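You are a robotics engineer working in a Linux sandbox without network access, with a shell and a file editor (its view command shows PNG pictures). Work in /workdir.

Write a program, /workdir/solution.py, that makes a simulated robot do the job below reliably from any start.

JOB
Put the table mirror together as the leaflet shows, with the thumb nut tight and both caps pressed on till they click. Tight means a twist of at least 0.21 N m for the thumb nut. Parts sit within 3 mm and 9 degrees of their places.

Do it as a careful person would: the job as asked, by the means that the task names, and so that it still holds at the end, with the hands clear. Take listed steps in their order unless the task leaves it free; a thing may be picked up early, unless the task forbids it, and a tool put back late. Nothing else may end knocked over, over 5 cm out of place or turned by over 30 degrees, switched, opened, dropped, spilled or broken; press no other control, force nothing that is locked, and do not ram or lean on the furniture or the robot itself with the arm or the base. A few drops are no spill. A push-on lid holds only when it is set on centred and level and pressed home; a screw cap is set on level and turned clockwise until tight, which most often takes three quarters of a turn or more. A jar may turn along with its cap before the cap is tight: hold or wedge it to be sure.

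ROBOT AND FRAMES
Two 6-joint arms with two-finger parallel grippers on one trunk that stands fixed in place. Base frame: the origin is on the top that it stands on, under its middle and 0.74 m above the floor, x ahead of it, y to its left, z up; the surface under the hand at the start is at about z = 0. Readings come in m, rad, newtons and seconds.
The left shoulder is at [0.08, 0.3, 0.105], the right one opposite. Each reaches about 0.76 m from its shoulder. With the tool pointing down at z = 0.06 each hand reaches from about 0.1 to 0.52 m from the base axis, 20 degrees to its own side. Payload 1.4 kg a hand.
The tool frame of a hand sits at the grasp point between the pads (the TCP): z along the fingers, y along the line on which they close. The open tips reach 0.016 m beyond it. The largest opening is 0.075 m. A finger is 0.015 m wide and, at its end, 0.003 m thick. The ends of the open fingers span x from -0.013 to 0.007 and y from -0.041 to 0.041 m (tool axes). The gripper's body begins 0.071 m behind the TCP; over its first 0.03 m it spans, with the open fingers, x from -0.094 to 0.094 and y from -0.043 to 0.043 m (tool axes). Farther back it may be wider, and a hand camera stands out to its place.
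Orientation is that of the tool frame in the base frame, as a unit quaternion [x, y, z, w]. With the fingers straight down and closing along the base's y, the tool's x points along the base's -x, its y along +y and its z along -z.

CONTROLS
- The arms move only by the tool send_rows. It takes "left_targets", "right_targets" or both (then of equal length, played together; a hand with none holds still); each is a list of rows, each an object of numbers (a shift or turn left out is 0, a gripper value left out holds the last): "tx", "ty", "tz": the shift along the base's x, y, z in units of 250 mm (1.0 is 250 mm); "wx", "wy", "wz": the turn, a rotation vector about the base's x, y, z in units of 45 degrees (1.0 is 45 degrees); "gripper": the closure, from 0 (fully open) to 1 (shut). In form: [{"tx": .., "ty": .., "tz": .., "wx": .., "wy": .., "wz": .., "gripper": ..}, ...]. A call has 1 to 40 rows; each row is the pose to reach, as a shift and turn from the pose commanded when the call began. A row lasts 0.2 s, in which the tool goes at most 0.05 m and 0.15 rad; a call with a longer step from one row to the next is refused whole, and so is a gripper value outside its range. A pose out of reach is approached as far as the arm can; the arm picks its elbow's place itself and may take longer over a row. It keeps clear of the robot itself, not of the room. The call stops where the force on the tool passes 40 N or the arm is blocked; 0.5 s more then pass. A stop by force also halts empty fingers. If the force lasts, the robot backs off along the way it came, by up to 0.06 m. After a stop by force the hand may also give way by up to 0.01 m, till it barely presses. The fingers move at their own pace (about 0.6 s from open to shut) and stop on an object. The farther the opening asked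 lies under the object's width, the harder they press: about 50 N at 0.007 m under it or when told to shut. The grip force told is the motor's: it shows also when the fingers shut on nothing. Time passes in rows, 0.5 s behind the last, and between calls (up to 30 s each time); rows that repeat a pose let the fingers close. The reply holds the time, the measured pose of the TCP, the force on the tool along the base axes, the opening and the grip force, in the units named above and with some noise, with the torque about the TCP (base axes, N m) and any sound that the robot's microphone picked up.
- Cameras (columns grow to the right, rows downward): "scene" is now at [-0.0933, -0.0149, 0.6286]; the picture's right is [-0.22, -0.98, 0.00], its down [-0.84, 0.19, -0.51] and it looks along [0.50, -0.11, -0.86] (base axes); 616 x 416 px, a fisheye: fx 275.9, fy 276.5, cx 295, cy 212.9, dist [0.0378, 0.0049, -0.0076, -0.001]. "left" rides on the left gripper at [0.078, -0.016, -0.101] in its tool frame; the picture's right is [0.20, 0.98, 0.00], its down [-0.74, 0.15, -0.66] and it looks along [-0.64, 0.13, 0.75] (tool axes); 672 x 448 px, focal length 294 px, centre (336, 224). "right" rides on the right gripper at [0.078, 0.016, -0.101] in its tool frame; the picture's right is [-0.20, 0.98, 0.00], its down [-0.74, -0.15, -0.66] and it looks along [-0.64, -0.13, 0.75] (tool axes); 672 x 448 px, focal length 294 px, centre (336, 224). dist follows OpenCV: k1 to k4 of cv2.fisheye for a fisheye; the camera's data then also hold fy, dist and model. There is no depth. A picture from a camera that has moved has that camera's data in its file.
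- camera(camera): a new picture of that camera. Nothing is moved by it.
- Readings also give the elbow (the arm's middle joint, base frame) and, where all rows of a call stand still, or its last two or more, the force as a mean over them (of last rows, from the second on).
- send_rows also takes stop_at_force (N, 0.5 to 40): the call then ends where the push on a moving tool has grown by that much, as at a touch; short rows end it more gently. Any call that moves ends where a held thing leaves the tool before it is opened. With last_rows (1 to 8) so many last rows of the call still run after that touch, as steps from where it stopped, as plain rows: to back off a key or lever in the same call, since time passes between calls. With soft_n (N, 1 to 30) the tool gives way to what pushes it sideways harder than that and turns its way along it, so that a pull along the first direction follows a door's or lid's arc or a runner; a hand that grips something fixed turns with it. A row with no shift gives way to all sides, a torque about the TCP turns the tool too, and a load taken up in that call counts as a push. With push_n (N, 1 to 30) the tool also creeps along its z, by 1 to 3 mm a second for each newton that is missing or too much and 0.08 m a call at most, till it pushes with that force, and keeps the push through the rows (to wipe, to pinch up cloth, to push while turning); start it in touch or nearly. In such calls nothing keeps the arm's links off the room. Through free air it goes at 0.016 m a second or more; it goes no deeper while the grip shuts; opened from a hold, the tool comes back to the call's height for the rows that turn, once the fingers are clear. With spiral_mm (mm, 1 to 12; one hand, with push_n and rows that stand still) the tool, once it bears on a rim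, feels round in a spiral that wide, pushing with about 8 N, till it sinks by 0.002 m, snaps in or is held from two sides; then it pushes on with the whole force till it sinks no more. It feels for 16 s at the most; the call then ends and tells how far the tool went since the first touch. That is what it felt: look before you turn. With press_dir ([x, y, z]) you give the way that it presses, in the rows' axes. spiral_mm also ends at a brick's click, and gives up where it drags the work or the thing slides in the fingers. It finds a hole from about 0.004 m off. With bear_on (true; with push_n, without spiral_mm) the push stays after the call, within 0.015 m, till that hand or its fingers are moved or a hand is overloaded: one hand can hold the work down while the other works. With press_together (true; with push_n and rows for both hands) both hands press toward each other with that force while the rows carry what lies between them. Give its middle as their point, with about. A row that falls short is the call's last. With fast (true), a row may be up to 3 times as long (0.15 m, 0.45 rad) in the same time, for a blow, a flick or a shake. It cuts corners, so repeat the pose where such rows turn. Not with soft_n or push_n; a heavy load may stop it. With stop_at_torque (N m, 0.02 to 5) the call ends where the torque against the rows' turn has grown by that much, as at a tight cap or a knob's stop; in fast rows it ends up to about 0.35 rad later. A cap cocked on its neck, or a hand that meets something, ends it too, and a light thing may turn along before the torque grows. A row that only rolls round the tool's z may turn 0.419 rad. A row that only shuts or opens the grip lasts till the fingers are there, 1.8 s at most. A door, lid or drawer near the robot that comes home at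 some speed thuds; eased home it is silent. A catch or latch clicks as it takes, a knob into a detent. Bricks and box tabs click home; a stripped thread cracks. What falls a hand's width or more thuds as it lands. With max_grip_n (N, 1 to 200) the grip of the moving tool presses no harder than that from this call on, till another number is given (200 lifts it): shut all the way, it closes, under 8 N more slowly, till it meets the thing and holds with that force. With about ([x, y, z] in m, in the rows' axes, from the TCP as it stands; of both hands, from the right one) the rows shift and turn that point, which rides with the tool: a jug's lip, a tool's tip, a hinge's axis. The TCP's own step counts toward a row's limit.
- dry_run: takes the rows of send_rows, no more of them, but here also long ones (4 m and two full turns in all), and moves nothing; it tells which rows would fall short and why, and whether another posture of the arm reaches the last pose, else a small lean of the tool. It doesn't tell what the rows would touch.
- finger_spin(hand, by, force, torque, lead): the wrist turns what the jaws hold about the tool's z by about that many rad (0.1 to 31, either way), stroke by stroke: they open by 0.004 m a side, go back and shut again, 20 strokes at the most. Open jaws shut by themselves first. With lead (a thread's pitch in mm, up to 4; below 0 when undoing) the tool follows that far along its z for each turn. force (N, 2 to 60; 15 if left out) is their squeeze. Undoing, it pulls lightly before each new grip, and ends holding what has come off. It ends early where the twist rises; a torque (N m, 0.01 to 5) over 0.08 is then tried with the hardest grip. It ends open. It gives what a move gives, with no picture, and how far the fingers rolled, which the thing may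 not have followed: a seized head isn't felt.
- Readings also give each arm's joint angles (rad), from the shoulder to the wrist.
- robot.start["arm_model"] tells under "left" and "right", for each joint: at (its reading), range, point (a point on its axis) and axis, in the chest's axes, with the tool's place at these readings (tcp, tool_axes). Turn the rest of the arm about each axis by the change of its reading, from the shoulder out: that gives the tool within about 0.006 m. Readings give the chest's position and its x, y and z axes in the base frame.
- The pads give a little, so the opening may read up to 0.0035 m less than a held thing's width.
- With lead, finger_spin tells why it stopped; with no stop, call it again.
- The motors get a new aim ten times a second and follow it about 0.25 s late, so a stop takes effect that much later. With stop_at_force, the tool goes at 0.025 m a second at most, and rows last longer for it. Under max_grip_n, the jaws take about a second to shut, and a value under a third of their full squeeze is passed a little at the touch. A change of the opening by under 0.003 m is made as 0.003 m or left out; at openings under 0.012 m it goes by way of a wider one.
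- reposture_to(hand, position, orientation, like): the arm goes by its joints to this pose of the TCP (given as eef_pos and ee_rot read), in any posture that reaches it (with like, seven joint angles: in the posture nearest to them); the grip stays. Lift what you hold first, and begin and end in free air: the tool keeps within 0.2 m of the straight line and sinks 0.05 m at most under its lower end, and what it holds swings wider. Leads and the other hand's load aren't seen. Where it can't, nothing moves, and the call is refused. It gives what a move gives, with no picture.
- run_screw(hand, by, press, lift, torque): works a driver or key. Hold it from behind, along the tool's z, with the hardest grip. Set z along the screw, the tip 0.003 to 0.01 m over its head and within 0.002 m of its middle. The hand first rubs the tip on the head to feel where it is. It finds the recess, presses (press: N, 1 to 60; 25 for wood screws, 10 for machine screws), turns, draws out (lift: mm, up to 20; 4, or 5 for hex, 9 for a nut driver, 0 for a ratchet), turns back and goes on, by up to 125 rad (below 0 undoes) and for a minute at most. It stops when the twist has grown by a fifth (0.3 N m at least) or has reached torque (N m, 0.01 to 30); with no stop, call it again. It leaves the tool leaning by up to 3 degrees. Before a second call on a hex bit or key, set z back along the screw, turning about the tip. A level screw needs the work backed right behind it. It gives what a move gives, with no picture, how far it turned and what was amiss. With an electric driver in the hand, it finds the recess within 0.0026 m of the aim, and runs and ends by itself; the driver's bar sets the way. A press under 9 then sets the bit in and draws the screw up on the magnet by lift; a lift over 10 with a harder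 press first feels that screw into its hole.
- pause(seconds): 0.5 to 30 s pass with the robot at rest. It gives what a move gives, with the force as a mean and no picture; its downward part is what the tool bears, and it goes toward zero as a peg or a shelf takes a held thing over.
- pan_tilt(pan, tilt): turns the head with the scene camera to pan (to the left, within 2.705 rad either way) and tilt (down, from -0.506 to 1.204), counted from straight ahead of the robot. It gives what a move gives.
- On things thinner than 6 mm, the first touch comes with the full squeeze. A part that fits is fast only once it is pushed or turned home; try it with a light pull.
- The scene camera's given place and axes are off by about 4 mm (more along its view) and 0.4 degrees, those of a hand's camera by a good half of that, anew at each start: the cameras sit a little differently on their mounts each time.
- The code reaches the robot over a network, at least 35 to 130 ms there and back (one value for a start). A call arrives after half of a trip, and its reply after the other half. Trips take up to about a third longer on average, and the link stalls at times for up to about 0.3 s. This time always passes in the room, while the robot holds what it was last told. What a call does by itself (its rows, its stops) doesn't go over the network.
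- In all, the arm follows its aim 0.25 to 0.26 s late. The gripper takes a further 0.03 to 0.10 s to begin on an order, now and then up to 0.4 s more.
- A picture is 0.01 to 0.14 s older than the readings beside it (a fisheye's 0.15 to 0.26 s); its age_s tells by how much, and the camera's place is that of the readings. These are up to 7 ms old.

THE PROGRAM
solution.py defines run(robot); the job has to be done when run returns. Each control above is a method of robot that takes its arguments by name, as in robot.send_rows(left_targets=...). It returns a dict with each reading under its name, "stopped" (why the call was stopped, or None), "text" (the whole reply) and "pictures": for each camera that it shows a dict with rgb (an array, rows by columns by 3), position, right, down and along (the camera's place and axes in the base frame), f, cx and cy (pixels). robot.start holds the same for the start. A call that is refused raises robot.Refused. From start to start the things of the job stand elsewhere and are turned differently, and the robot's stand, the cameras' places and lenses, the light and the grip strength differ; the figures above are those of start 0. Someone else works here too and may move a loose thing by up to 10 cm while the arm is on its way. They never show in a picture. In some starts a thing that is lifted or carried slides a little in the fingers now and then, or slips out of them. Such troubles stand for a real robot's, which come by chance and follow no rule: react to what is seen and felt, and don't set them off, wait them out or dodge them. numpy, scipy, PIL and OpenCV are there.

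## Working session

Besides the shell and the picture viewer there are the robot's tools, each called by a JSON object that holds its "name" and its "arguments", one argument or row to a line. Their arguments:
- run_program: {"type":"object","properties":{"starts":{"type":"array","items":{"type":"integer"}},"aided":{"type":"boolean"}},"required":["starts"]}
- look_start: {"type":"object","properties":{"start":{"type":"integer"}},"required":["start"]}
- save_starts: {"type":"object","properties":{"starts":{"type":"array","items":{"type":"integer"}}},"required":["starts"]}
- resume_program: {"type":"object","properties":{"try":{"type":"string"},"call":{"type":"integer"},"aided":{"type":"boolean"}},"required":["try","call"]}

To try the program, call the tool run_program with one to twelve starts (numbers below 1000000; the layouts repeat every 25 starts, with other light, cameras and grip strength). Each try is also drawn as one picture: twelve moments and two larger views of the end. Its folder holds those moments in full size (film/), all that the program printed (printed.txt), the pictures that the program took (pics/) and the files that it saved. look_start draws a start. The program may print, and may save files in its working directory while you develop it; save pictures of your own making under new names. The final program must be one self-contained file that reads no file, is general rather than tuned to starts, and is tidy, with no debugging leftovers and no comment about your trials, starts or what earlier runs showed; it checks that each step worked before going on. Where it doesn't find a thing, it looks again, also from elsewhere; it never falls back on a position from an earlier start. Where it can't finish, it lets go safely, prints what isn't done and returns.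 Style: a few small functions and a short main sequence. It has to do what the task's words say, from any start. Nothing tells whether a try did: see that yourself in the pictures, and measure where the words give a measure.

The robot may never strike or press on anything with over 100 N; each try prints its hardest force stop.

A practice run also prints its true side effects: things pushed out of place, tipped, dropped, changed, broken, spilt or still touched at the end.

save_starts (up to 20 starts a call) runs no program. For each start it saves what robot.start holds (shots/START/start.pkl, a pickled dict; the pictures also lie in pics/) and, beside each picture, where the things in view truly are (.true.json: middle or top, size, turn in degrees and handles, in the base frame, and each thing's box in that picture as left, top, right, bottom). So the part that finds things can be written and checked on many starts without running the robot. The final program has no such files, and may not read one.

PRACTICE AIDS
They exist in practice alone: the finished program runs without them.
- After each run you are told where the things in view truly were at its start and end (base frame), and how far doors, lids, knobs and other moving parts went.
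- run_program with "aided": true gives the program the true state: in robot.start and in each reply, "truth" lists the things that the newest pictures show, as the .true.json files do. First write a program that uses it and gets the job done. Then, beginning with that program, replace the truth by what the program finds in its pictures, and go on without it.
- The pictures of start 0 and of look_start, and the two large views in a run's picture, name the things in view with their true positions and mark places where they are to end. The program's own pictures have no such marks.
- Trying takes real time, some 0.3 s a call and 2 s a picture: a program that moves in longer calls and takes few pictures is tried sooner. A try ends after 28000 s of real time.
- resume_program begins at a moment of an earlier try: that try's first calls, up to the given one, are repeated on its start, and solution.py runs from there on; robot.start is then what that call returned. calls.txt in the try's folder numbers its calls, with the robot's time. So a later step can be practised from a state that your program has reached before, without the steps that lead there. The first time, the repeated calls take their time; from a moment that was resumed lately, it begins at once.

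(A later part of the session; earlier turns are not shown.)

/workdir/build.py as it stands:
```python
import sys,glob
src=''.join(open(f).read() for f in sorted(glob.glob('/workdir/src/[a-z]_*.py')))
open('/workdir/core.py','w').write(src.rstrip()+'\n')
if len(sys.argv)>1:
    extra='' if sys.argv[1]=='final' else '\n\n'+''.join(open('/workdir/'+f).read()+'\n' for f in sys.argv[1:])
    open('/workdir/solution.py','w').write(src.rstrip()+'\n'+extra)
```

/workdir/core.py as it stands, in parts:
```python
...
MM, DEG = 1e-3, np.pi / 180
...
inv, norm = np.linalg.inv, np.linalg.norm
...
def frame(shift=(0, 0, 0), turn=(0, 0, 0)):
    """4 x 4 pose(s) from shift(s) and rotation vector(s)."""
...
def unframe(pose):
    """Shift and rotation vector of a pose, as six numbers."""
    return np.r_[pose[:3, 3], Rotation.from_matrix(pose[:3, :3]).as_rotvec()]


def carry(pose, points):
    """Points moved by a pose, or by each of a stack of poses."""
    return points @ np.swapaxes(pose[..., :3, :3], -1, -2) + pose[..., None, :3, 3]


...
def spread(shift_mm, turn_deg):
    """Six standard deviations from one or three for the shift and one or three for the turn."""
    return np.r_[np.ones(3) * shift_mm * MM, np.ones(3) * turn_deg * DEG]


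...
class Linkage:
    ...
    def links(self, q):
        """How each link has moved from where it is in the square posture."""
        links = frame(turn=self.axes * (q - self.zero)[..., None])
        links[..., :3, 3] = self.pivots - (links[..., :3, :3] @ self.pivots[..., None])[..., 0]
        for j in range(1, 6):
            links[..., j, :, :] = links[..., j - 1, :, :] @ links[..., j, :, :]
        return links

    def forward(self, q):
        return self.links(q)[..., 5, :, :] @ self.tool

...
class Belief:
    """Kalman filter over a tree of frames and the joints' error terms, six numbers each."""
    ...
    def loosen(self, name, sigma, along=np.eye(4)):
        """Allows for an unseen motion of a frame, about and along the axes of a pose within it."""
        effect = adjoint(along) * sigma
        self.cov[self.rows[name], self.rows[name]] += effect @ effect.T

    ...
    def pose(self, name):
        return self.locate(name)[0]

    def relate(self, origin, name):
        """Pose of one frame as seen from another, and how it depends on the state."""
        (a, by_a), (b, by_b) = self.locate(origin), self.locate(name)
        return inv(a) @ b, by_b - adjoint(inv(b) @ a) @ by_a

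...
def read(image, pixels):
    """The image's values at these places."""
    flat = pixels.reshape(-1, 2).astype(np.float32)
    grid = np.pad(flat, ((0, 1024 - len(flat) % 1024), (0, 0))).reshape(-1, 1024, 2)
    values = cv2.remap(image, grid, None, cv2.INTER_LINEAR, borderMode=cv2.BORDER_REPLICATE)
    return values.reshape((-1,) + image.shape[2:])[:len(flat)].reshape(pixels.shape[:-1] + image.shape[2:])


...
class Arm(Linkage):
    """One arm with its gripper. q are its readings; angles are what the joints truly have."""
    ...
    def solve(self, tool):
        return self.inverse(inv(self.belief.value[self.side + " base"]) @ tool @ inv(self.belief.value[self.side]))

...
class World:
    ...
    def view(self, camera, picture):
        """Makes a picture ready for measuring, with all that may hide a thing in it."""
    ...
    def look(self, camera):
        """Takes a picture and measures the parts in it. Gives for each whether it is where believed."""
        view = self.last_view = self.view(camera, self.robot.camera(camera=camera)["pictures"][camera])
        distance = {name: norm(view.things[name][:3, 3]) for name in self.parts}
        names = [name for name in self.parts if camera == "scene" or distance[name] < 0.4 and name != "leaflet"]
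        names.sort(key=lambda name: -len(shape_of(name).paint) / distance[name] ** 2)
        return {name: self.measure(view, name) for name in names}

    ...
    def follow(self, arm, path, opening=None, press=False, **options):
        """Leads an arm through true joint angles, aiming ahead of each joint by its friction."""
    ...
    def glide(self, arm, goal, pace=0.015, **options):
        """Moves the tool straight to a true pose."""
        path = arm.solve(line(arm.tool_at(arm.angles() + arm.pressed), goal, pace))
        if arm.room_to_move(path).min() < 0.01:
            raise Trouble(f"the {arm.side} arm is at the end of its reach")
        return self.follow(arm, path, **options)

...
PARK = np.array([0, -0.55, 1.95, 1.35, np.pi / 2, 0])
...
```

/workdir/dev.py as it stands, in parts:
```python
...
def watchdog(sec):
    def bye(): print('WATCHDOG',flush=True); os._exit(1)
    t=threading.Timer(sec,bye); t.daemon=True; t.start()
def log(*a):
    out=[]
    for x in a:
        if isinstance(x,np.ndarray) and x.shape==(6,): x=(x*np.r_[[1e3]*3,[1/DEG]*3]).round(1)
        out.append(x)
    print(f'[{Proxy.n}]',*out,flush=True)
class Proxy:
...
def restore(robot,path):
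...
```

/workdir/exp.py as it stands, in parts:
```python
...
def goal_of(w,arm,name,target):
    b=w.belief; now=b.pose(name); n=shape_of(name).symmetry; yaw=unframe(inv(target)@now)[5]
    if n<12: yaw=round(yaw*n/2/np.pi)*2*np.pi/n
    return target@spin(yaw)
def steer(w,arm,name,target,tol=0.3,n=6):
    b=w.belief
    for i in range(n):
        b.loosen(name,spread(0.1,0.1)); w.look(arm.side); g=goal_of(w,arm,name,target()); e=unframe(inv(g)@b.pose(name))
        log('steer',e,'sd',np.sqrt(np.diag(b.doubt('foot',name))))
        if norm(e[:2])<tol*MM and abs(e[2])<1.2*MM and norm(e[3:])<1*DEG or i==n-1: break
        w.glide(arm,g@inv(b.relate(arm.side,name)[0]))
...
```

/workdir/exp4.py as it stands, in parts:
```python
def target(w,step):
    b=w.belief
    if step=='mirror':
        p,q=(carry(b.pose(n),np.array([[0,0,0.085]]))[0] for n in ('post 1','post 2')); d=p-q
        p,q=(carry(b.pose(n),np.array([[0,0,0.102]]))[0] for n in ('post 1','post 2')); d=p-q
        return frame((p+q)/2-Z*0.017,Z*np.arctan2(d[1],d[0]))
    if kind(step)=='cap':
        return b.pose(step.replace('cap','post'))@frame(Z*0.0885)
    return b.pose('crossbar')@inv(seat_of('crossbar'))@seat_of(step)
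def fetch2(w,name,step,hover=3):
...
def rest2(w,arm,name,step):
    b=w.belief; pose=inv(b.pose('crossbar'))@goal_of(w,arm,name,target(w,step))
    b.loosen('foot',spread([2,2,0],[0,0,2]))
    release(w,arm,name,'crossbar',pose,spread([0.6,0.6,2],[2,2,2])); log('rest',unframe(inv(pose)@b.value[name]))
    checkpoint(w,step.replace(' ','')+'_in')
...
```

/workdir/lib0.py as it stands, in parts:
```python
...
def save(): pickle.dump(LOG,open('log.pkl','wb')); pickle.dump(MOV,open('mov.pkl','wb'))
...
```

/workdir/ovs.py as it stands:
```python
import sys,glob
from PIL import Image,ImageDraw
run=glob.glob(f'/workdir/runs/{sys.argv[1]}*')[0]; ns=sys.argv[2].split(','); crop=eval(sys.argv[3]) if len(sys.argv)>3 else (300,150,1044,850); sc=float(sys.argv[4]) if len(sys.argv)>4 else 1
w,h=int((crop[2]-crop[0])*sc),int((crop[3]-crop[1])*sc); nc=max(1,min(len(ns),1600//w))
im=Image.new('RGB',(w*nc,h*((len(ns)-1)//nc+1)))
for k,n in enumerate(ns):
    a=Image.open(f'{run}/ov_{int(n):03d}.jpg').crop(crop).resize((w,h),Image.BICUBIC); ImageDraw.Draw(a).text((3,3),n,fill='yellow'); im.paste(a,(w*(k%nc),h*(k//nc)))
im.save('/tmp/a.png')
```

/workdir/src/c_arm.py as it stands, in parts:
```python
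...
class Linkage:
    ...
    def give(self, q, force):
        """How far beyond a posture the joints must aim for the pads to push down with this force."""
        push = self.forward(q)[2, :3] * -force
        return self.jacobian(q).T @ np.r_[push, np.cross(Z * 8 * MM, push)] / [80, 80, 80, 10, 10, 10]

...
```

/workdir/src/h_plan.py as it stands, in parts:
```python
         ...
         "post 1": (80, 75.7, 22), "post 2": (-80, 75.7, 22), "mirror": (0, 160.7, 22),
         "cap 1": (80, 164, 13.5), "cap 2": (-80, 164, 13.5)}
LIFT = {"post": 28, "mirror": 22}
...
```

View /tmp/a.png

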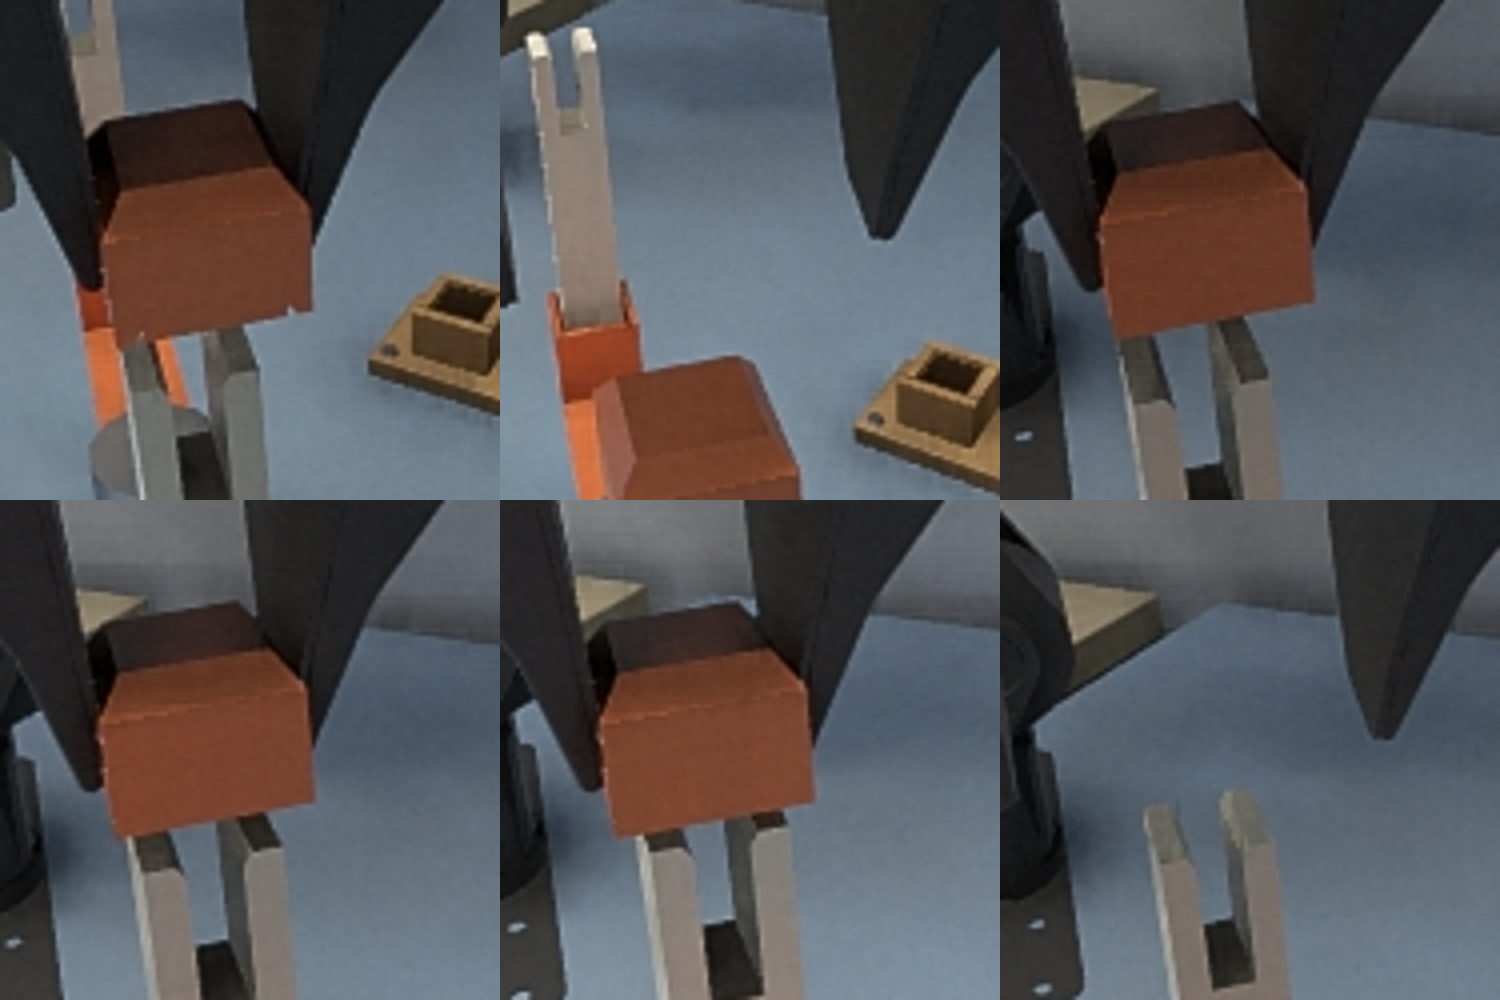

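```bash
cd /workdir; sed -i 's/"cap 1": (80, 164, 13.5), "cap 2": (-80, 164, 13.5)/"cap 1": (80, 170, 8), "cap 2": (-80, 170, 8)/' src/h_plan.py; sed -i 's/frame(Z\*0.0885)/frame(Z*0.094)/' exp4.py
cat > exp5.py <<'E'
def run(robot):
    watchdog(500); robot=Proxy(robot); w=restore(robot,'/workdir/runs/020_start0/ck_cap1_above.pkl'); b=w.belief
    for n in ('cap 1','cap 2'):
        if n=='cap 1':
            arm=w.arms['right']; steer(w,arm,n,lambda:frame(Z*0.012)@target(w,n),0.6,3)
            g=goal_of(w,arm,n,target(w,n)); tool=g@inv(b.relate(arm.side,n)[0])
            for z in list(range(14,32,2))+list(range(28,11,-2)):
                w.glide(arm,frame(Z*z*MM)@tool); e=unframe(inv(tool)@b.pose(arm.side)); log('free',z,((b.pose(arm.side)-tool)[:3,3]*1e3).round(1))
        else: arm=fetch2(w,n,n)
        steer(w,arm,n,lambda:frame(Z*0.0105)@target(w,n),0.6,7)
        g=goal_of(w,arm,n,target(w,n)); tool=g@inv(b.relate(arm.side,n)[0]); q=arm.solve(tool)
        snap=False
        for z in (8,6,4,2,0):
            r=w.glide(arm,frame(Z*z*MM)@tool,pace=0.004,press=True); log('on',z,unframe(inv(g)@b.pose(n)),r[arm.side+'_ft_force']); snap|='snap' in r['text']
            if z in(4,0): w.view(arm.side,robot.camera(camera=arm.side)['pictures'][arm.side])
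        for F in (2,4,6,8,10,12,14,17,20):
            if snap: break
            r=w.follow(arm,[q+arm.give(q,F)],press=True); log('F',F,unframe(inv(g)@b.pose(n)),r[arm.side+'_ft_force']); snap|='snap' in r['text']
        robot.camera(camera=arm.side)
        r=w.follow(arm,[q]); log('relax',unframe(inv(g)@b.pose(n)),r[arm.side+'_ft_force'])
        b.loosen(n,spread(0.5,1)); b.loosen('foot',spread([1,1,0],[0,0,1])); w.look(arm.side); log('seen',unframe(inv(goal_of(w,arm,n,target(w,n)))@b.pose(n)))
        rest2(w,arm,n,n)
E
python build.py dev.py exp.py exp4.py exp5.py; sed -n '330,340p' runs/020_start0/calls.txt | cut -c1-150
```

```text
330 532.1 s camera
331 533.7 s send_rows
332 533.8 s camera
333 535.4 s send_rows
334 535.4 s camera
335 537.1 s send_rows
336 537.2 s camera
337 539.4 s send_rows
338 540.5 s send_rows
339 541.7 s send_rows
340 543.0 s send_rows
```

{"name": "resume_program", "arguments": {
  "try": "020_start0",
  "call": 336,
  "aided": true
}}

```text
start 0: the program ran to its end; ended at 650 s after 99 calls; force stops 0; side effects: none; picture: runs/021_start0/film.png
truly, at the start (base frame, m): mirror foot middle [0.185, -0.196, 0.044], turned -16.0 degrees; cream column middle [0.365, -0.129, 0.025], turned -31.0 degrees; crossbar middle [0.136, 0.051, 0.016], turned -50.0 degrees; forked post middle [0.243, 0.035, 0.059], turned -45.0 degrees; forked post middle [0.289, -0.012, 0.059], turned -45.0 degrees; round mirror middle [0.591, -0.314, 0.08], turned -45.0 degrees; thumb nut middle [0.469, -0.347, 0.008], turned -103.0 degrees; post cap middle [0.487, -0.452, 0.009], turned -33.0 degrees; post cap middle [0.393, -0.305, 0.009], turned -77.0 degrees; leaflet middle [0.563, 0.046, 0.133], turned -47.0 degrees
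truly, at the end (base frame, m): mirror foot middle [0.121, -0.079, 0.044], turned 89.0 degrees; cream column middle [0.121, -0.078, 0.041], turned 24.0 degrees; crossbar middle [0.121, -0.079, 0.082], turned -90.0 degrees; forked post middle [0.121, -0.159, 0.127], turned -90.0 degrees; forked post middle [0.122, 0.001, 0.127], turned -90.0 degrees; round mirror middle [0.591, -0.314, 0.08], turned -45.0 degrees; thumb nut middle [0.121, -0.079, 0.084], turned -80.0 degrees; post cap middle [0.121, -0.159, 0.18], turned 90.0 degrees; post cap middle [0.125, 0.09, 0.009], turned 4.0 degrees; leaflet middle [0.563, 0.046, 0.133], turned -47.0 degrees
9 cap2 0.83/156 mir 0.94/59
[393] pick err [-3.9 -0.4  2.6  0.1 -1.1 -0.5]
[395] look r rac 0.92/168 cap2 0.84/157 mir 0.95/58
[395] pick err [-3.5 -0.5  2.1  0.1 -0.9 -0.4]
[397] width 0.022
[398] look r rac 0.87/75 !cap2 0.19/169 mir 1.00/39
[398] in hand [12.8  0.  -7.6  0.   3.6  0.1]
[400] look r rac 0.92/119 !cap2 0.32/169 mir 0.97/42
[400] in hand [12.7  0.1 -7.6  0.   3.5  0.1]
[402] look r cro 0.96/21 pos2 0.70/125 hol 0.91/85 !cap2 0.30/144
[402] steer [  1.  -14.8   9.9  -3.3  -0.3   1. ] sd [0.4 2.  4.4 3.5 0.7 0.8]
[404] look r pos2 0.80/108 hol 0.90/104 !cap2 0.35/144
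[404] steer [ 1.6  1.2 -0.6  0.2 -0.1 -0.4] sd [0.4 2.  4.4 3.5 0.7 0.8]
[406] look r !pos2 0.50/104 hol 0.89/120 !cap2 0.32/142
[406] steer [ 0.4 -0.8 -0.8 -0.2 -0.  -0.2] sd [0.5 2.  4.4 3.5 0.7 0.8]
[408] look r !pos2 0.31/103 hol 0.89/116 !cap2 0.32/143
[408] steer [-0.4 -0.8 -0.6 -0.1  0.2  0.1] sd [0.5 2.  4.4 3.5 0.7 0.8]
[410] look r pos2 0.68/109 hol 0.84/91 !cap2 0.32/142
[410] steer [ 0.6  1.1  0.1  0.5  0.  -0.1] sd [0.5 2.  4.4 3.5 0.7 0.8]
[410] CHECKPOINT cap2_above
[411] look r pos2 0.82/108 hol 0.85/91 !cap2 0.34/142
[411] steer [ 0.8  0.9  0.6  0.6  0.1 -0.3] sd [0.5 2.  4.4 3.5 0.7 0.8]
[413] look r cro 0.81/16 !pos2 0.45/104 hol 0.89/109 !cap2 0.35/149
[413] steer [-0.2 -0.3  0.5 -0.2  0.  -0. ] sd [0.5 2.1 4.4 3.5 0.7 0.8]
[414] on 8 [-0.3 -0.2  9.6  0.5 -0.1 -0.1] [0.7, 2.0, 2.0]
[415] on 6 [-0.   1.3  9.7  0.8 -0.2 -0.1] [0.3, 2.6, 2.6]
[416] on 4 [ 0.2  2.8  9.   1.2 -0.2 -0.1] [0.5, 1.9, 3.5]
[418] on 2 [ 0.3  3.3  8.8  1.6 -0.3 -0.1] [0.6, 2.5, 4.9]
[419] on 0 [ 0.3  3.7  8.6  2.1 -0.4 -0.1] [1.1, 1.9, 4.3]
[421] F 2 [-0.3  3.8  7.5  2.1 -0.3 -0.1] [0.9, -1.9, 6.6]
[422] F 4 [-0.5  3.6  7.1  2.  -0.3 -0. ] [1.2, -1.1, 9.6]
[423] F 6 [-1.   3.6  7.4  2.  -0.3  0. ] [0.1, -0.6, 10.3]
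[424] F 8 [-1.2  3.7  7.   2.  -0.2  0.1] [0.0, -1.2, 13.5]
[425] F 10 [-1.6  3.1  6.4  1.7 -0.1  0.1] [0.8, -0.9, 14.4]
[426] F 12 [-2.   2.8  4.5  1.2  0.1  0.2] [-0.1, -1.0, 15.5]
[427] F 14 [-2.5  2.8  3.1  1.1  0.2  0.1] [0.6, -0.4, 18.6]
[428] F 17 [-2.8  3.   1.1  0.8  0.3  0.2] [0.0, -1.4, 19.4]
[429] F 20 [-3.2  1.9 -2.   0.2  0.4  0.2] [0.7, -0.7, 21.4]
[431] relax [-1.5  2.7  6.6  1.4 -0.2 -0. ] [-1.1, 0.1, 0.4]
[432] look r pos2 0.94/106 hol 0.90/77 !cap2 0.29/159
[432] seen [ 1.   2.5  7.4  1.5 -0.3 -1. ]
[433] send_rows   heard: thud
[435] look r cro 0.86/13 !pos2 0.57/126 hol 0.91/130 !cap2 0.21/154
[435] rest [ 0.  0.  0. -0. -0. -0.]
[435] CHECKPOINT cap2_in
```

```bash
cd /workdir; head -90 runs/021_start0/printed.txt | cut -c1-200
```

```text
[336] restored [[-0.0, -1.0, 0.0, 0.0, -0.0, -0.0], [-1.0, 1.0, -1.0, 1.0, -1.0, -1.0]]
[337] look r pos1 0.90/146 foo 0.90/206 cro 0.78/241 cap1 0.87/108 pos2 0.82/122 col 0.94/37 nut 0.72/38
[337] steer [-0.5  2.5 -1.3  0.3  0.3  0.1] sd [0.4 0.2 0.3 0.3 0.3 0.4]
[339] look r pos1 0.67/149 foo 0.90/200 cro 0.79/153 pos2 0.90/82 cap1 0.86/108 col 0.92/37 nut 0.72/37
[339] steer [ 0.8 -0.  -1.2 -0.  -0.1  0. ] sd [0.4 0.2 0.3 0.3 0.3 0.4]
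[341] look r pos1 0.90/150 foo 0.92/205 cro 0.89/150 cap1 0.86/109 pos2 0.89/75 col 0.97/37 nut 0.79/37
[341] steer [-1.1 -0.5 -0.4  0.   0.  -0.2] sd [0.4 0.2 0.3 0.3 0.3 0.4]
[342] free 14 [ 0.4 -0.8 13.9]
[343] free 16 [ 0.7  0.4 16. ]
[344] free 18 [-0.   0.4 17.9]
[345] free 20 [-0.2 -0.3 20.2]
[346] free 22 [-0.1 -0.6 21.6]
[347] free 24 [ 0.4  0.5 24.6]
[348] free 26 [-0.4 -0.  25.5]
[349] free 28 [-0.2  0.6 27.7]
[350] free 30 [ 0.3 -0.3 30.5]
[351] free 28 [ 0.2  0.4 30. ]
[352] free 26 [ 0.   0.  25.9]
[353] free 24 [-0.3 -0.8 23.4]
[354] free 22 [-0.   0.3 22.3]
[355] free 20 [ 0.2 -0.1 19.5]
[356] free 18 [ 0.2  0.5 18.4]
[357] free 16 [ 0.4  0.3 16.7]
[358] free 14 [-0.8 -1.  13. ]
[359] free 12 [-0.3  0.1 11.9]
[360] look r pos1 0.92/150 foo 0.84/199 cro 0.80/154 cap1 0.84/109 pos2 0.85/81 col 0.94/37 nut 0.79/37
[360] steer [ 0.2  0.   1.3  0.1 -0.  -0.4] sd [0.4 0.2 0.4 0.3 0.3 0.4]
[362] look r pos1 0.91/76 foo 0.85/199 cro 0.85/152 cap1 0.87/109 pos2 0.84/81 col 0.95/38 nut 0.78/37
[362] steer [ 0.3  0.   0.8  0.  -0.  -0.3] sd [0.4 0.2 0.3 0.3 0.3 0.3]
[363] on 8 [ 0.4 -0.6  7.6 -0.1  0.   0.1] [-0.3, 1.0, 2.0]
[364] on 6 [ 0.  -0.7  6.3 -0.2 -0.   0.2] [0.3, 0.6, 1.9]
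[365] on 4 [ 0.6 -0.6  5.9 -0.3 -0.5  0.3] [-1.4, 0.3, 3.9]
[367] on 2 [ 1.1 -0.7  5.4 -0.5 -1.1  0.2] [-0.6, -0.6, 5.1]
[368] on 0 [ 2.1 -0.4  5.  -0.5 -1.4  0.3] [-2.0, -1.1, 6.7]
[370] F 2 [ 1.9 -0.4  4.1 -0.4 -1.2  0.4] [0.9, -0.1, 8.6]
[371] F 4 [ 1.8 -0.   3.8 -0.2 -1.   0.4] [0.3, -1.0, 10.8]
[372] F 6 [ 1.5 -0.5  3.2 -0.2 -1.   0.2] [-2.0, -0.3, 11.3]
[373] F 8 [ 1.4 -0.5  3.1 -0.2 -0.9  0.2] [-0.7, -1.0, 13.1]
[374] F 10 [ 1.2 -0.4  3.  -0.1 -0.8  0.2] [0.0, -0.8, 15.4]
[375] F 12 [ 0.9  0.2  2.8  0.  -0.7  0.3] [0.1, -1.1, 15.2]
[376] F 14 [ 0.7  0.4  2.3  0.1 -0.7  0.3] [-0.5, -0.8, 18.5]
[377] F 17 [-0.1  1.3  1.4  0.3 -0.4  0.3] [-0.2, -2.3, 19.7]
[378] F 20 [-0.7  2.1  0.3  0.5 -0.2  0.4] [-0.5, -0.2, 22.8]
[380] relax [ 2.4 -0.9  4.6 -0.6 -1.5  0.3] [-0.5, -1.9, 1.0]
[381] look r pos1 0.80/143 foo 0.83/198 cro 0.76/158 pos2 0.80/84 cap1 0.87/104 col 0.91/39 nut 0.73/33
[381] seen [ 3.1 -0.5  4.4 -0.5 -1.7 -0.2]
[384] look r pos1 1.00/80 foo 1.00/146 cro 0.86/147 pos2 0.84/189 cap1 0.83/175 col 0.91/36 !nut 0.70/27
[384] rest [ 0.4 -0.3  1.4 -0.1  1.7 -1. ]
[384] CHECKPOINT cap1_in
[384] cap 2 right style 2 1.3351589346664727
[386] look r rac 0.85/148 !mir 0.60/72 cap2 0.87/149
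[389] look r rac 0.91/152 cap2 0.87/154 mir 0.96/58
[389] pick err [-4.  -0.6  3.   0.  -1.1 -1.2]
[391] look r rac 0.92/150 cap2 0.89/153 mir 0.91/58
[391] pick err [-3.9 -0.5  2.6  0.  -1.  -1. ]
[393] look r rac 0.93/169 cap2 0.83/156 mir 0.94/59
[393] pick err [-3.9 -0.4  2.6  0.1 -1.1 -0.5]
[395] look r rac 0.92/168 cap2 0.84/157 mir 0.95/58
[395] pick err [-3.5 -0.5  2.1  0.1 -0.9 -0.4]
[397] width 0.022
[398] look r rac 0.87/75 !cap2 0.19/169 mir 1.00/39
[398] in hand [12.8  0.  -7.6  0.   3.6  0.1]
[400] look r rac 0.92/119 !cap2 0.32/169 mir 0.97/42
[400] in hand [12.7  0.1 -7.6  0.   3.5  0.1]
[402] look r cro 0.96/21 pos2 0.70/125 hol 0.91/85 !cap2 0.30/144
[402] steer [  1.  -14.8   9.9  -3.3  -0.3   1. ] sd [0.4 2.  4.4 3.5 0.7 0.8]
[404] look r pos2 0.80/108 hol 0.90/104 !cap2 0.35/144
[404] steer [ 1.6  1.2 -0.6  0.2 -0.1 -0.4] sd [0.4 2.  4.4 3.5 0.7 0.8]
[406] look r !pos2 0.50/104 hol 0.89/120 !cap2 0.32/142
[406] steer [ 0.4 -0.8 -0.8 -0.2 -0.  -0.2] sd [0.5 2.  4.4 3.5 0.7 0.8]
[408] look r !pos2 0.31/103 hol 0.89/116 !cap2 0.32/143
[408] steer [-0.4 -0.8 -0.6 -0.1  0.2  0.1] sd [0.5 2.  4.4 3.5 0.7 0.8]
[410] look r pos2 0.68/109 hol 0.84/91 !cap2 0.32/142
[410] steer [ 0.6  1.1  0.1  0.5  0.  -0.1] sd [0.5 2.  4.4 3.5 0.7 0.8]
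[410] CHECKPOINT cap2_above
[411] look r pos2 0.82/108 hol 0.85/91 !cap2 0.34/142
[411] steer [ 0.8  0.9  0.6  0.6  0.1 -0.3] sd [0.5 2.  4.4 3.5 0.7 0.8]
[413] look r cro 0.81/16 !pos2 0.45/104 hol 0.89/109 !cap2 0.35/149
[413] steer [-0.2 -0.3  0.5 -0.2  0.  -0. ] sd [0.5 2.1 4.4 3.5 0.7 0.8]
[414] on 8 [-0.3 -0.2  9.6  0.5 -0.1 -0.1] [0.7, 2.0, 2.0]
[415] on 6 [-0.   1.3  9.7  0.8 -0.2 -0.1] [0.3, 2.6, 2.6]
[416] on 4 [ 0.2  2.8  9.   1.2 -0.2 -0.1] [0.5, 1.9, 3.5]
[418] on 2 [ 0.3  3.3  8.8  1.6 -0.3 -0.1] [0.6, 2.5, 4.9]
[419] on 0 [ 0.3  3.7  8.6  2.1 -0.4 -0.1] [1.1, 1.9, 4.3]
[421] F 2 [-0.3  3.8  7.5  2.1 -0.3 -0.1] [0.9, -1.9, 6.6]
[422] F 4 [-0.5  3.6  7.1  2.  -0.3 -0. ] [1.2, -1.1, 9.6]
[423] F 6 [-1.   3.6  7.4  2.  -0.3  0. ] [0.1, -0.6, 10.3]
[424] F 8 [-1.2  3.7  7.   2.  -0.2  0.1] [0.0, -1.2, 13.5]
[425] F 10 [-1.6  3.1  6.4  1.7 -0.1  0.1] [0.8, -0.9, 14.4]
[426] F 12 [-2.   2.8  4.5  1.2  0.1  0.2] [-0.1, -1.0, 15.5]
```

```bash
cd /workdir; python - <<'E'
from PIL import Image,ImageDraw
import glob
fs=sorted(glob.glob('/workdir/runs/021_start0/pics/*right.png')); print([f.split('/')[-1][:3] for f in fs])
sel=fs[4:10]
im=Image.new('RGB',(1500,1000))
for k,f in enumerate(sel):
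    a=Image.open(f).rotate(180).crop((285,215,410,340)).resize((500,500),Image.BICUBIC); ImageDraw.Draw(a).text((3,3),f.split('/')[-1],fill='yellow'); im.paste(a,(500*(k%3),500*(k//3)))
im.save('/tmp/b.png')
E
python ovs.py 021 386,389,395,398,400,404 "(350,150,1050,850)" 0.72
```

```text
['388', '389', '391', '393', '413', '415', '419', '422', '432', '434', '438', '440', '443', '445', '447', '449', '452', '454', '456', '458', '461', '463', '465', '466', '468', '472', '475', '485', '487', '490']
```

View /tmp/b.png

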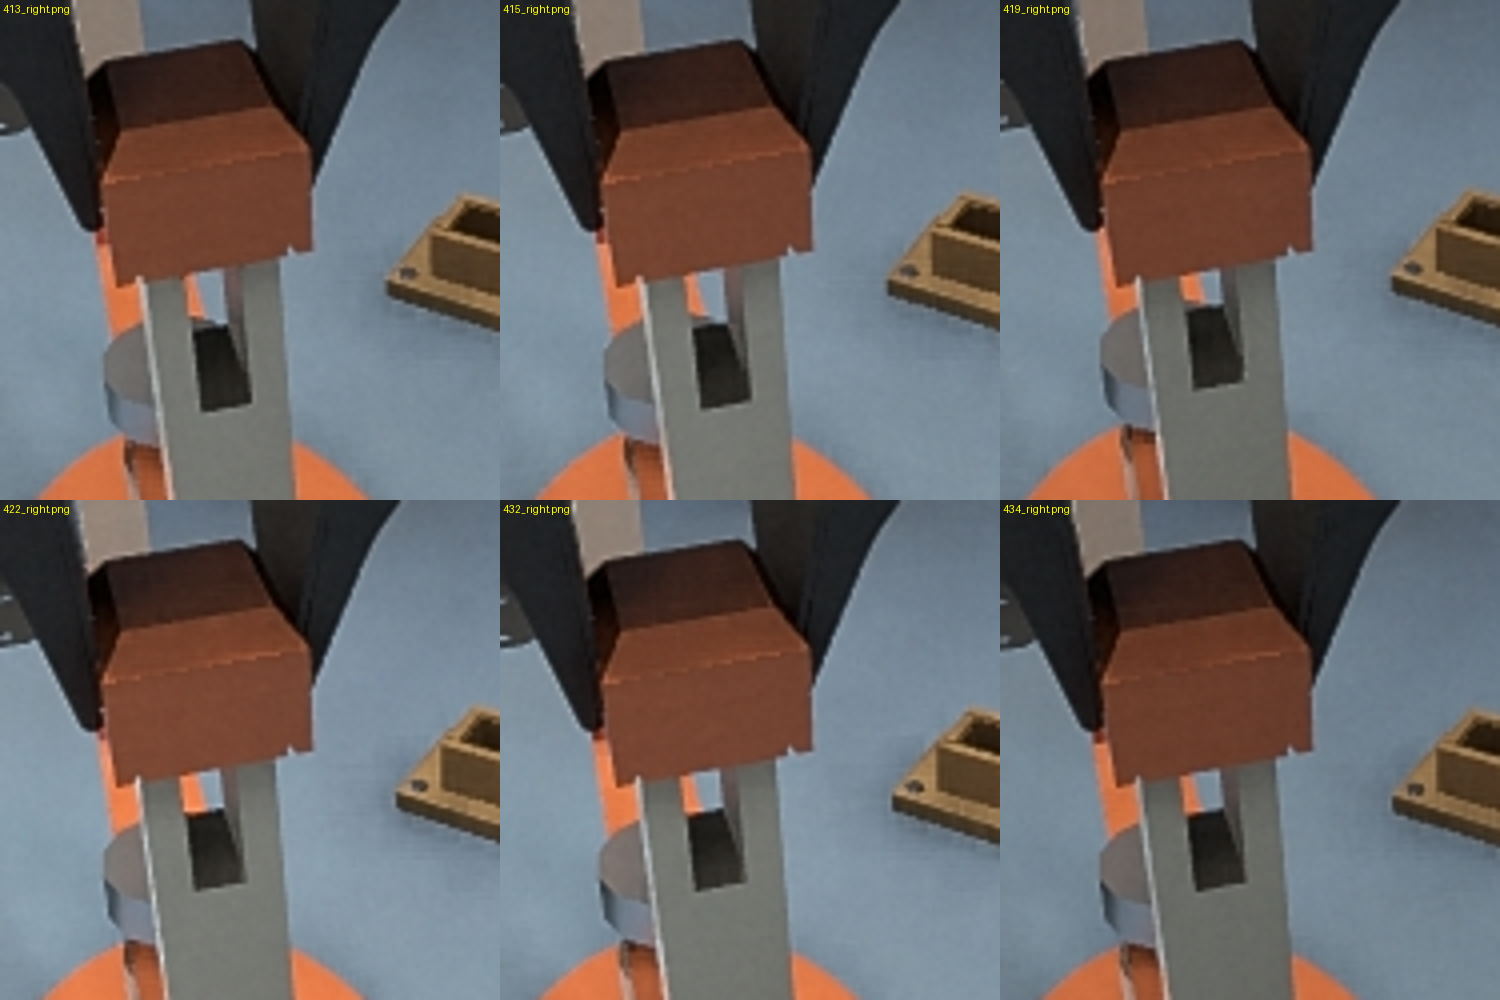

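View /tmp/a.png

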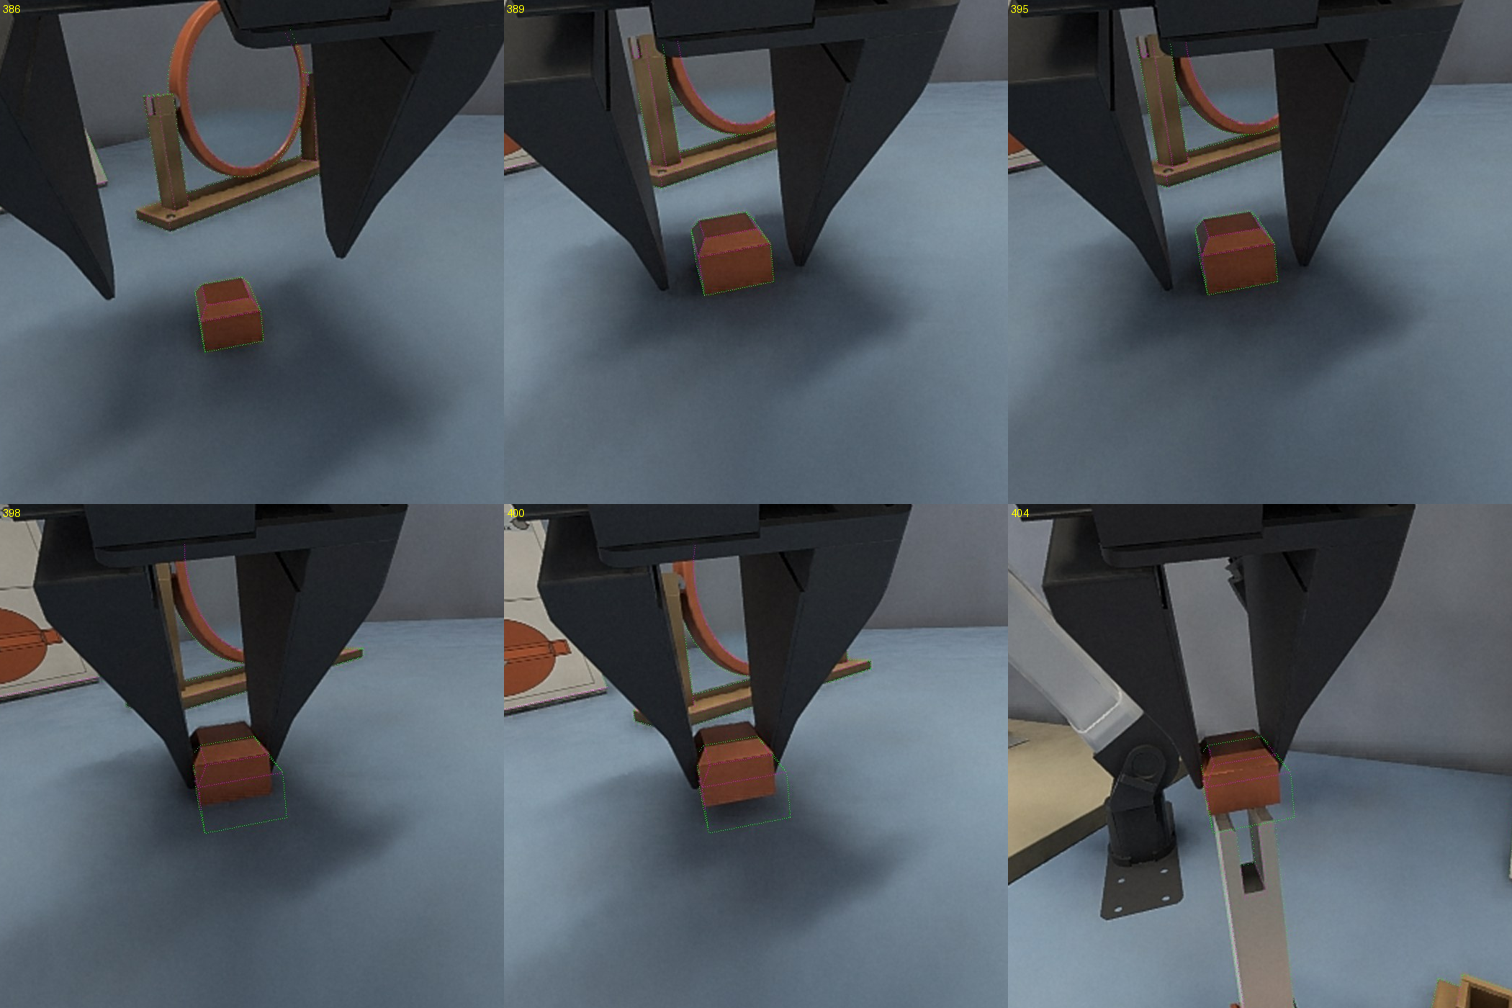

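```bash
cd /workdir; python - <<'E'
from PIL import Image,ImageDraw
im=Image.new('RGB',(1500,800))
for k,f in enumerate(['runs/021_start0/ov_381.jpg','runs/021_start0/ov_384.jpg','runs/020_start0/ov_349.jpg']):
    a=Image.open(f).crop((560,420,810,820)).resize((500,800),Image.BICUBIC); ImageDraw.Draw(a).text((3,3),f,fill='yellow'); im.paste(a,(500*k,0))
im.save('/tmp/b.png')
E
```

```text
(no output)
```

View /tmp/b.png

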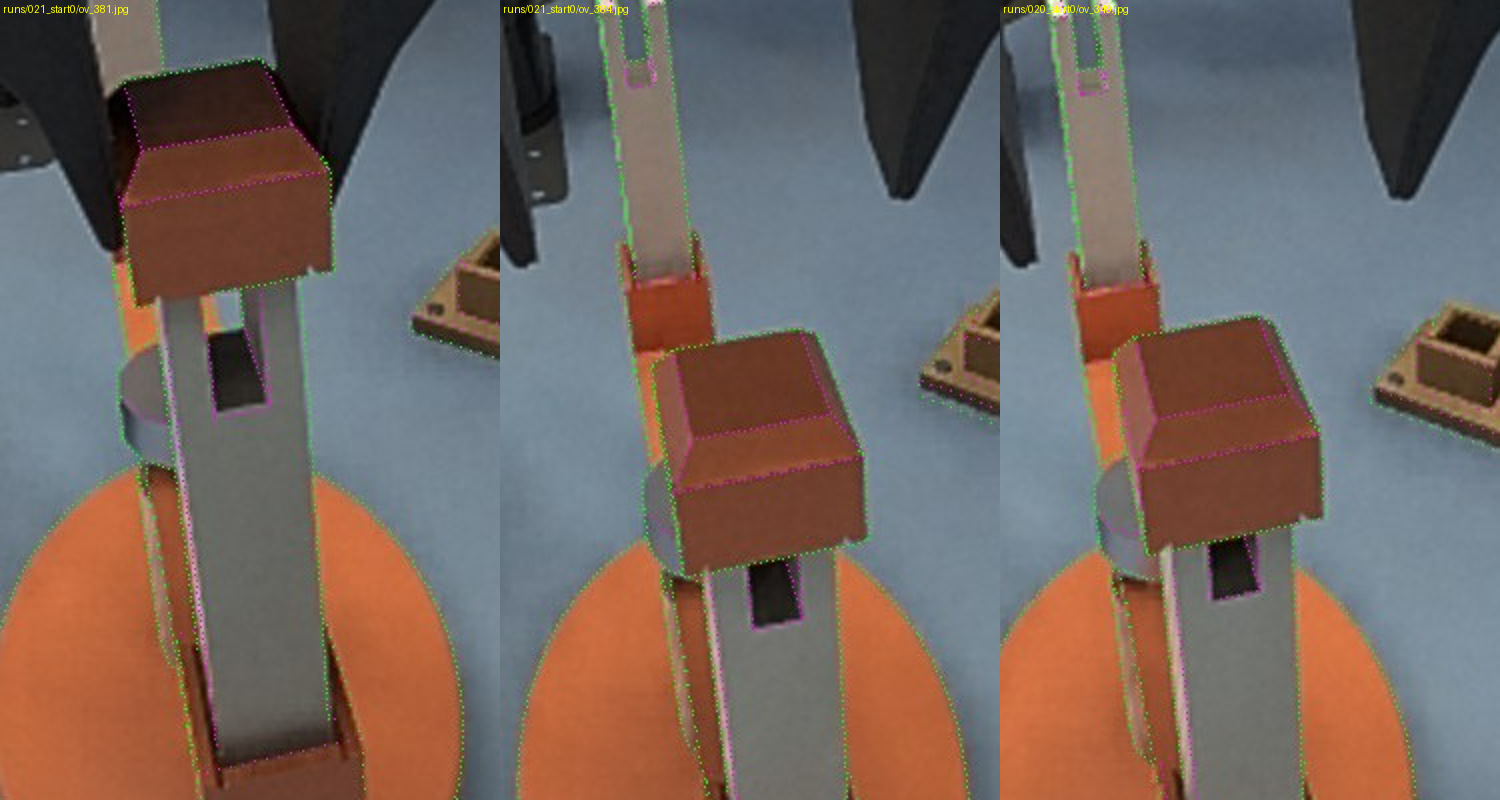

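```bash
cd /workdir
cat t_site.py; cat dump.py; python - <<'E'
import pickle,sys
sys.path.insert(0,'/workdir')
exec(open('/workdir/core.py').read())
np.set_printoptions(precision=3,suppress=True,linewidth=170)
s=pickle.load(open('/workdir/shots/0/start.pkl','rb')); print(s.keys())
b=Belief(); a=Arm(s,'right',b)
print(a.pivots,a.limits,a.tool)
for q in (PARK,[0,-0.55,1.6,1.2,np.pi/2,0],[0,-0.8,1.8,1.2,np.pi/2,0],[0,-0.9,2.0,1.4,np.pi/2,0]):
    q=np.array(q);T=a.forward(q); C=T@a.mount; print(q,'tcp',T[:3,3],'z',T[:3,2],'cam',C[:3,3],C[:3,2]); print(carry(a.links(q),a.pivots[:,None])[:,0,::2].ravel())
E
```

```text
import sys,json
from core import *
exec(open('dev.py').read())
for s in eval(sys.argv[1]):
    st=pickle.load(open(f'shots/{s}/start.pkl','rb'))
    class R: start=st
    th=json.load(open(f'shots/{s}/pics/000_scene.true.json'))['things']
    names=[t['name'] for t in th]
    if 'leaflet' not in names: th.append(dict(name='leaflet',centre=[0.61,-0.1,0],yaw=-90))
    if 'thumb nut' not in names: th.append(dict(name='nut',centre=[0.45,-0.35,0],yaw=0))
    if names.count('post cap')<2: th.append(dict(name='cap',centre=[0.48,-0.2,0],yaw=0))
    w=World(R); from_truth(w,th); t=time.time(); room=Room(w,w.poses())
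    if s==0: print(w.arms['left'].forward(PARK))
    pk=[bool(room.free(a,PARK[None],14*MM,OPEN,other=PARK)[0]) for a in w.arms.values()]
    picks={n:pick_efforts(w,n,T,Room(w,w.poses(n))) for n,T in w.poses().items() if kind(n) in GRASPS}
    try: site=choose_site(w)
    except Trouble as e: print(s,e,{n:round(least(p),1) for n,p in picks.items()}); continue
    out=[]
    for step in SEATS:
        c=seat_efforts(w,step,site@seat_of(step))+picks[step]; a,k=np.unravel_index(c.argmin(),c.shape); G=GRASPS[kind(step)][k,0]
        out.append(f"{step[:3]} {'LR'[a]}{np.degrees(np.arcsin(-G[2,0])):.0f} {c.min():.1f}" if np.isfinite(c.min()) else f"{step[:3]} relay{'!!' if np.isinf(least(picks[step])) else ''}")
    print(s,pk,f'{time.time()-t:.1f}s',site[:2,3],f'{unframe(site)[5]/DEG:.0f}','stay' if np.allclose(site,w.belief.pose('foot')) else 'move','|'.join(out))
import json,sys,pickle
for s in range(25):
    try: d=json.load(open(f'shots/{s}/pics/000_scene.true.json'))
    except: continue
    p=pickle.load(open(f'shots/{s}/start.pkl','rb'))
    print(s,'L',p['left_eef_pos'],'R',p['right_eef_pos'],p['head pan, tilt'],p['pictures']['scene']['position'],p['pictures']['scene']['f'],p['pictures']['left']['f'],p['pictures']['right']['f'])
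    print('   '+' | '.join(f"{t['name'].split()[-1]} {t['centre'][0]:.2f},{t['centre'][1]:.2f} {t['yaw']:.0f}" for t in d['things']))
dict_keys(['stopped', 'text', 't', 'left_eef_pos', 'left_ee_rot', 'left_ft_force', 'left_moment', 'left_grip_width', 'left_finger_force', 'left_joint angles', 'left_elbow', 'right_eef_pos', 'right_ee_rot', 'right_ft_force', 'right_moment', 'right_grip_width', 'right_finger_force', 'right_joint angles', 'right_elbow', 'chest position', 'chest axes', 'head pan, tilt', 'pictures', 'arm_model'])
[[ 0.06  -0.3    0.064]
 [ 0.08  -0.3    0.105]
 [ 0.08  -0.3    0.369]
 [ 0.325 -0.3    0.429]
 [ 0.325 -0.3    0.355]
 [ 0.325 -0.3    0.355]] [[-2.583  3.019]
 [-1.536  2.059]
 [ 0.035  3.054]
 [-1.536  1.536]
 [ 0.035  3.107]
 [-2.059  2.059]] [[-1.     0.     0.     0.281]
 [ 0.     1.     0.    -0.3  ]
 [-0.     0.    -1.     0.189]
 [ 0.     0.     0.     1.   ]]
[ 0.    -0.55   1.95   1.35   1.571  0.   ] tcp [ 0.224 -0.3    0.192] z [ 0.382  0.    -0.924] cam [ 0.114 -0.285  0.256] [ 0.881 -0.133 -0.454]
[ 0.06   0.064  0.08   0.105 -0.058  0.33   0.173  0.431  0.201  0.362  0.201  0.362]
[ 0.    -0.55   1.6    1.2    1.571  0.   ] tcp [ 0.284 -0.3    0.319] z [ 0.778  0.    -0.628] cam [ 0.157 -0.285  0.322] [ 0.991 -0.133  0.024]
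[ 0.06   0.064  0.08   0.105 -0.058  0.33   0.125  0.504  0.182  0.457  0.182  0.457]
[ 0.    -0.8    1.8    1.2    1.571  0.   ] tcp [ 0.233 -0.3    0.295] z [ 0.808  0.    -0.589] cam [ 0.106 -0.285  0.292] [ 0.988 -0.133  0.074]
[ 0.06   0.064  0.08   0.105 -0.109  0.289  0.064  0.472  0.124  0.428  0.124  0.428]
[ 0.    -0.9    2.     1.4    1.571  0.   ] tcp [ 0.173 -0.3    0.215] z [ 0.598  0.    -0.801] cam [ 0.051 -0.285  0.25 ] [ 0.966 -0.133 -0.222]
[ 0.06   0.064  0.08   0.105 -0.127  0.269  0.064  0.434  0.109  0.374  0.109  0.374]
```

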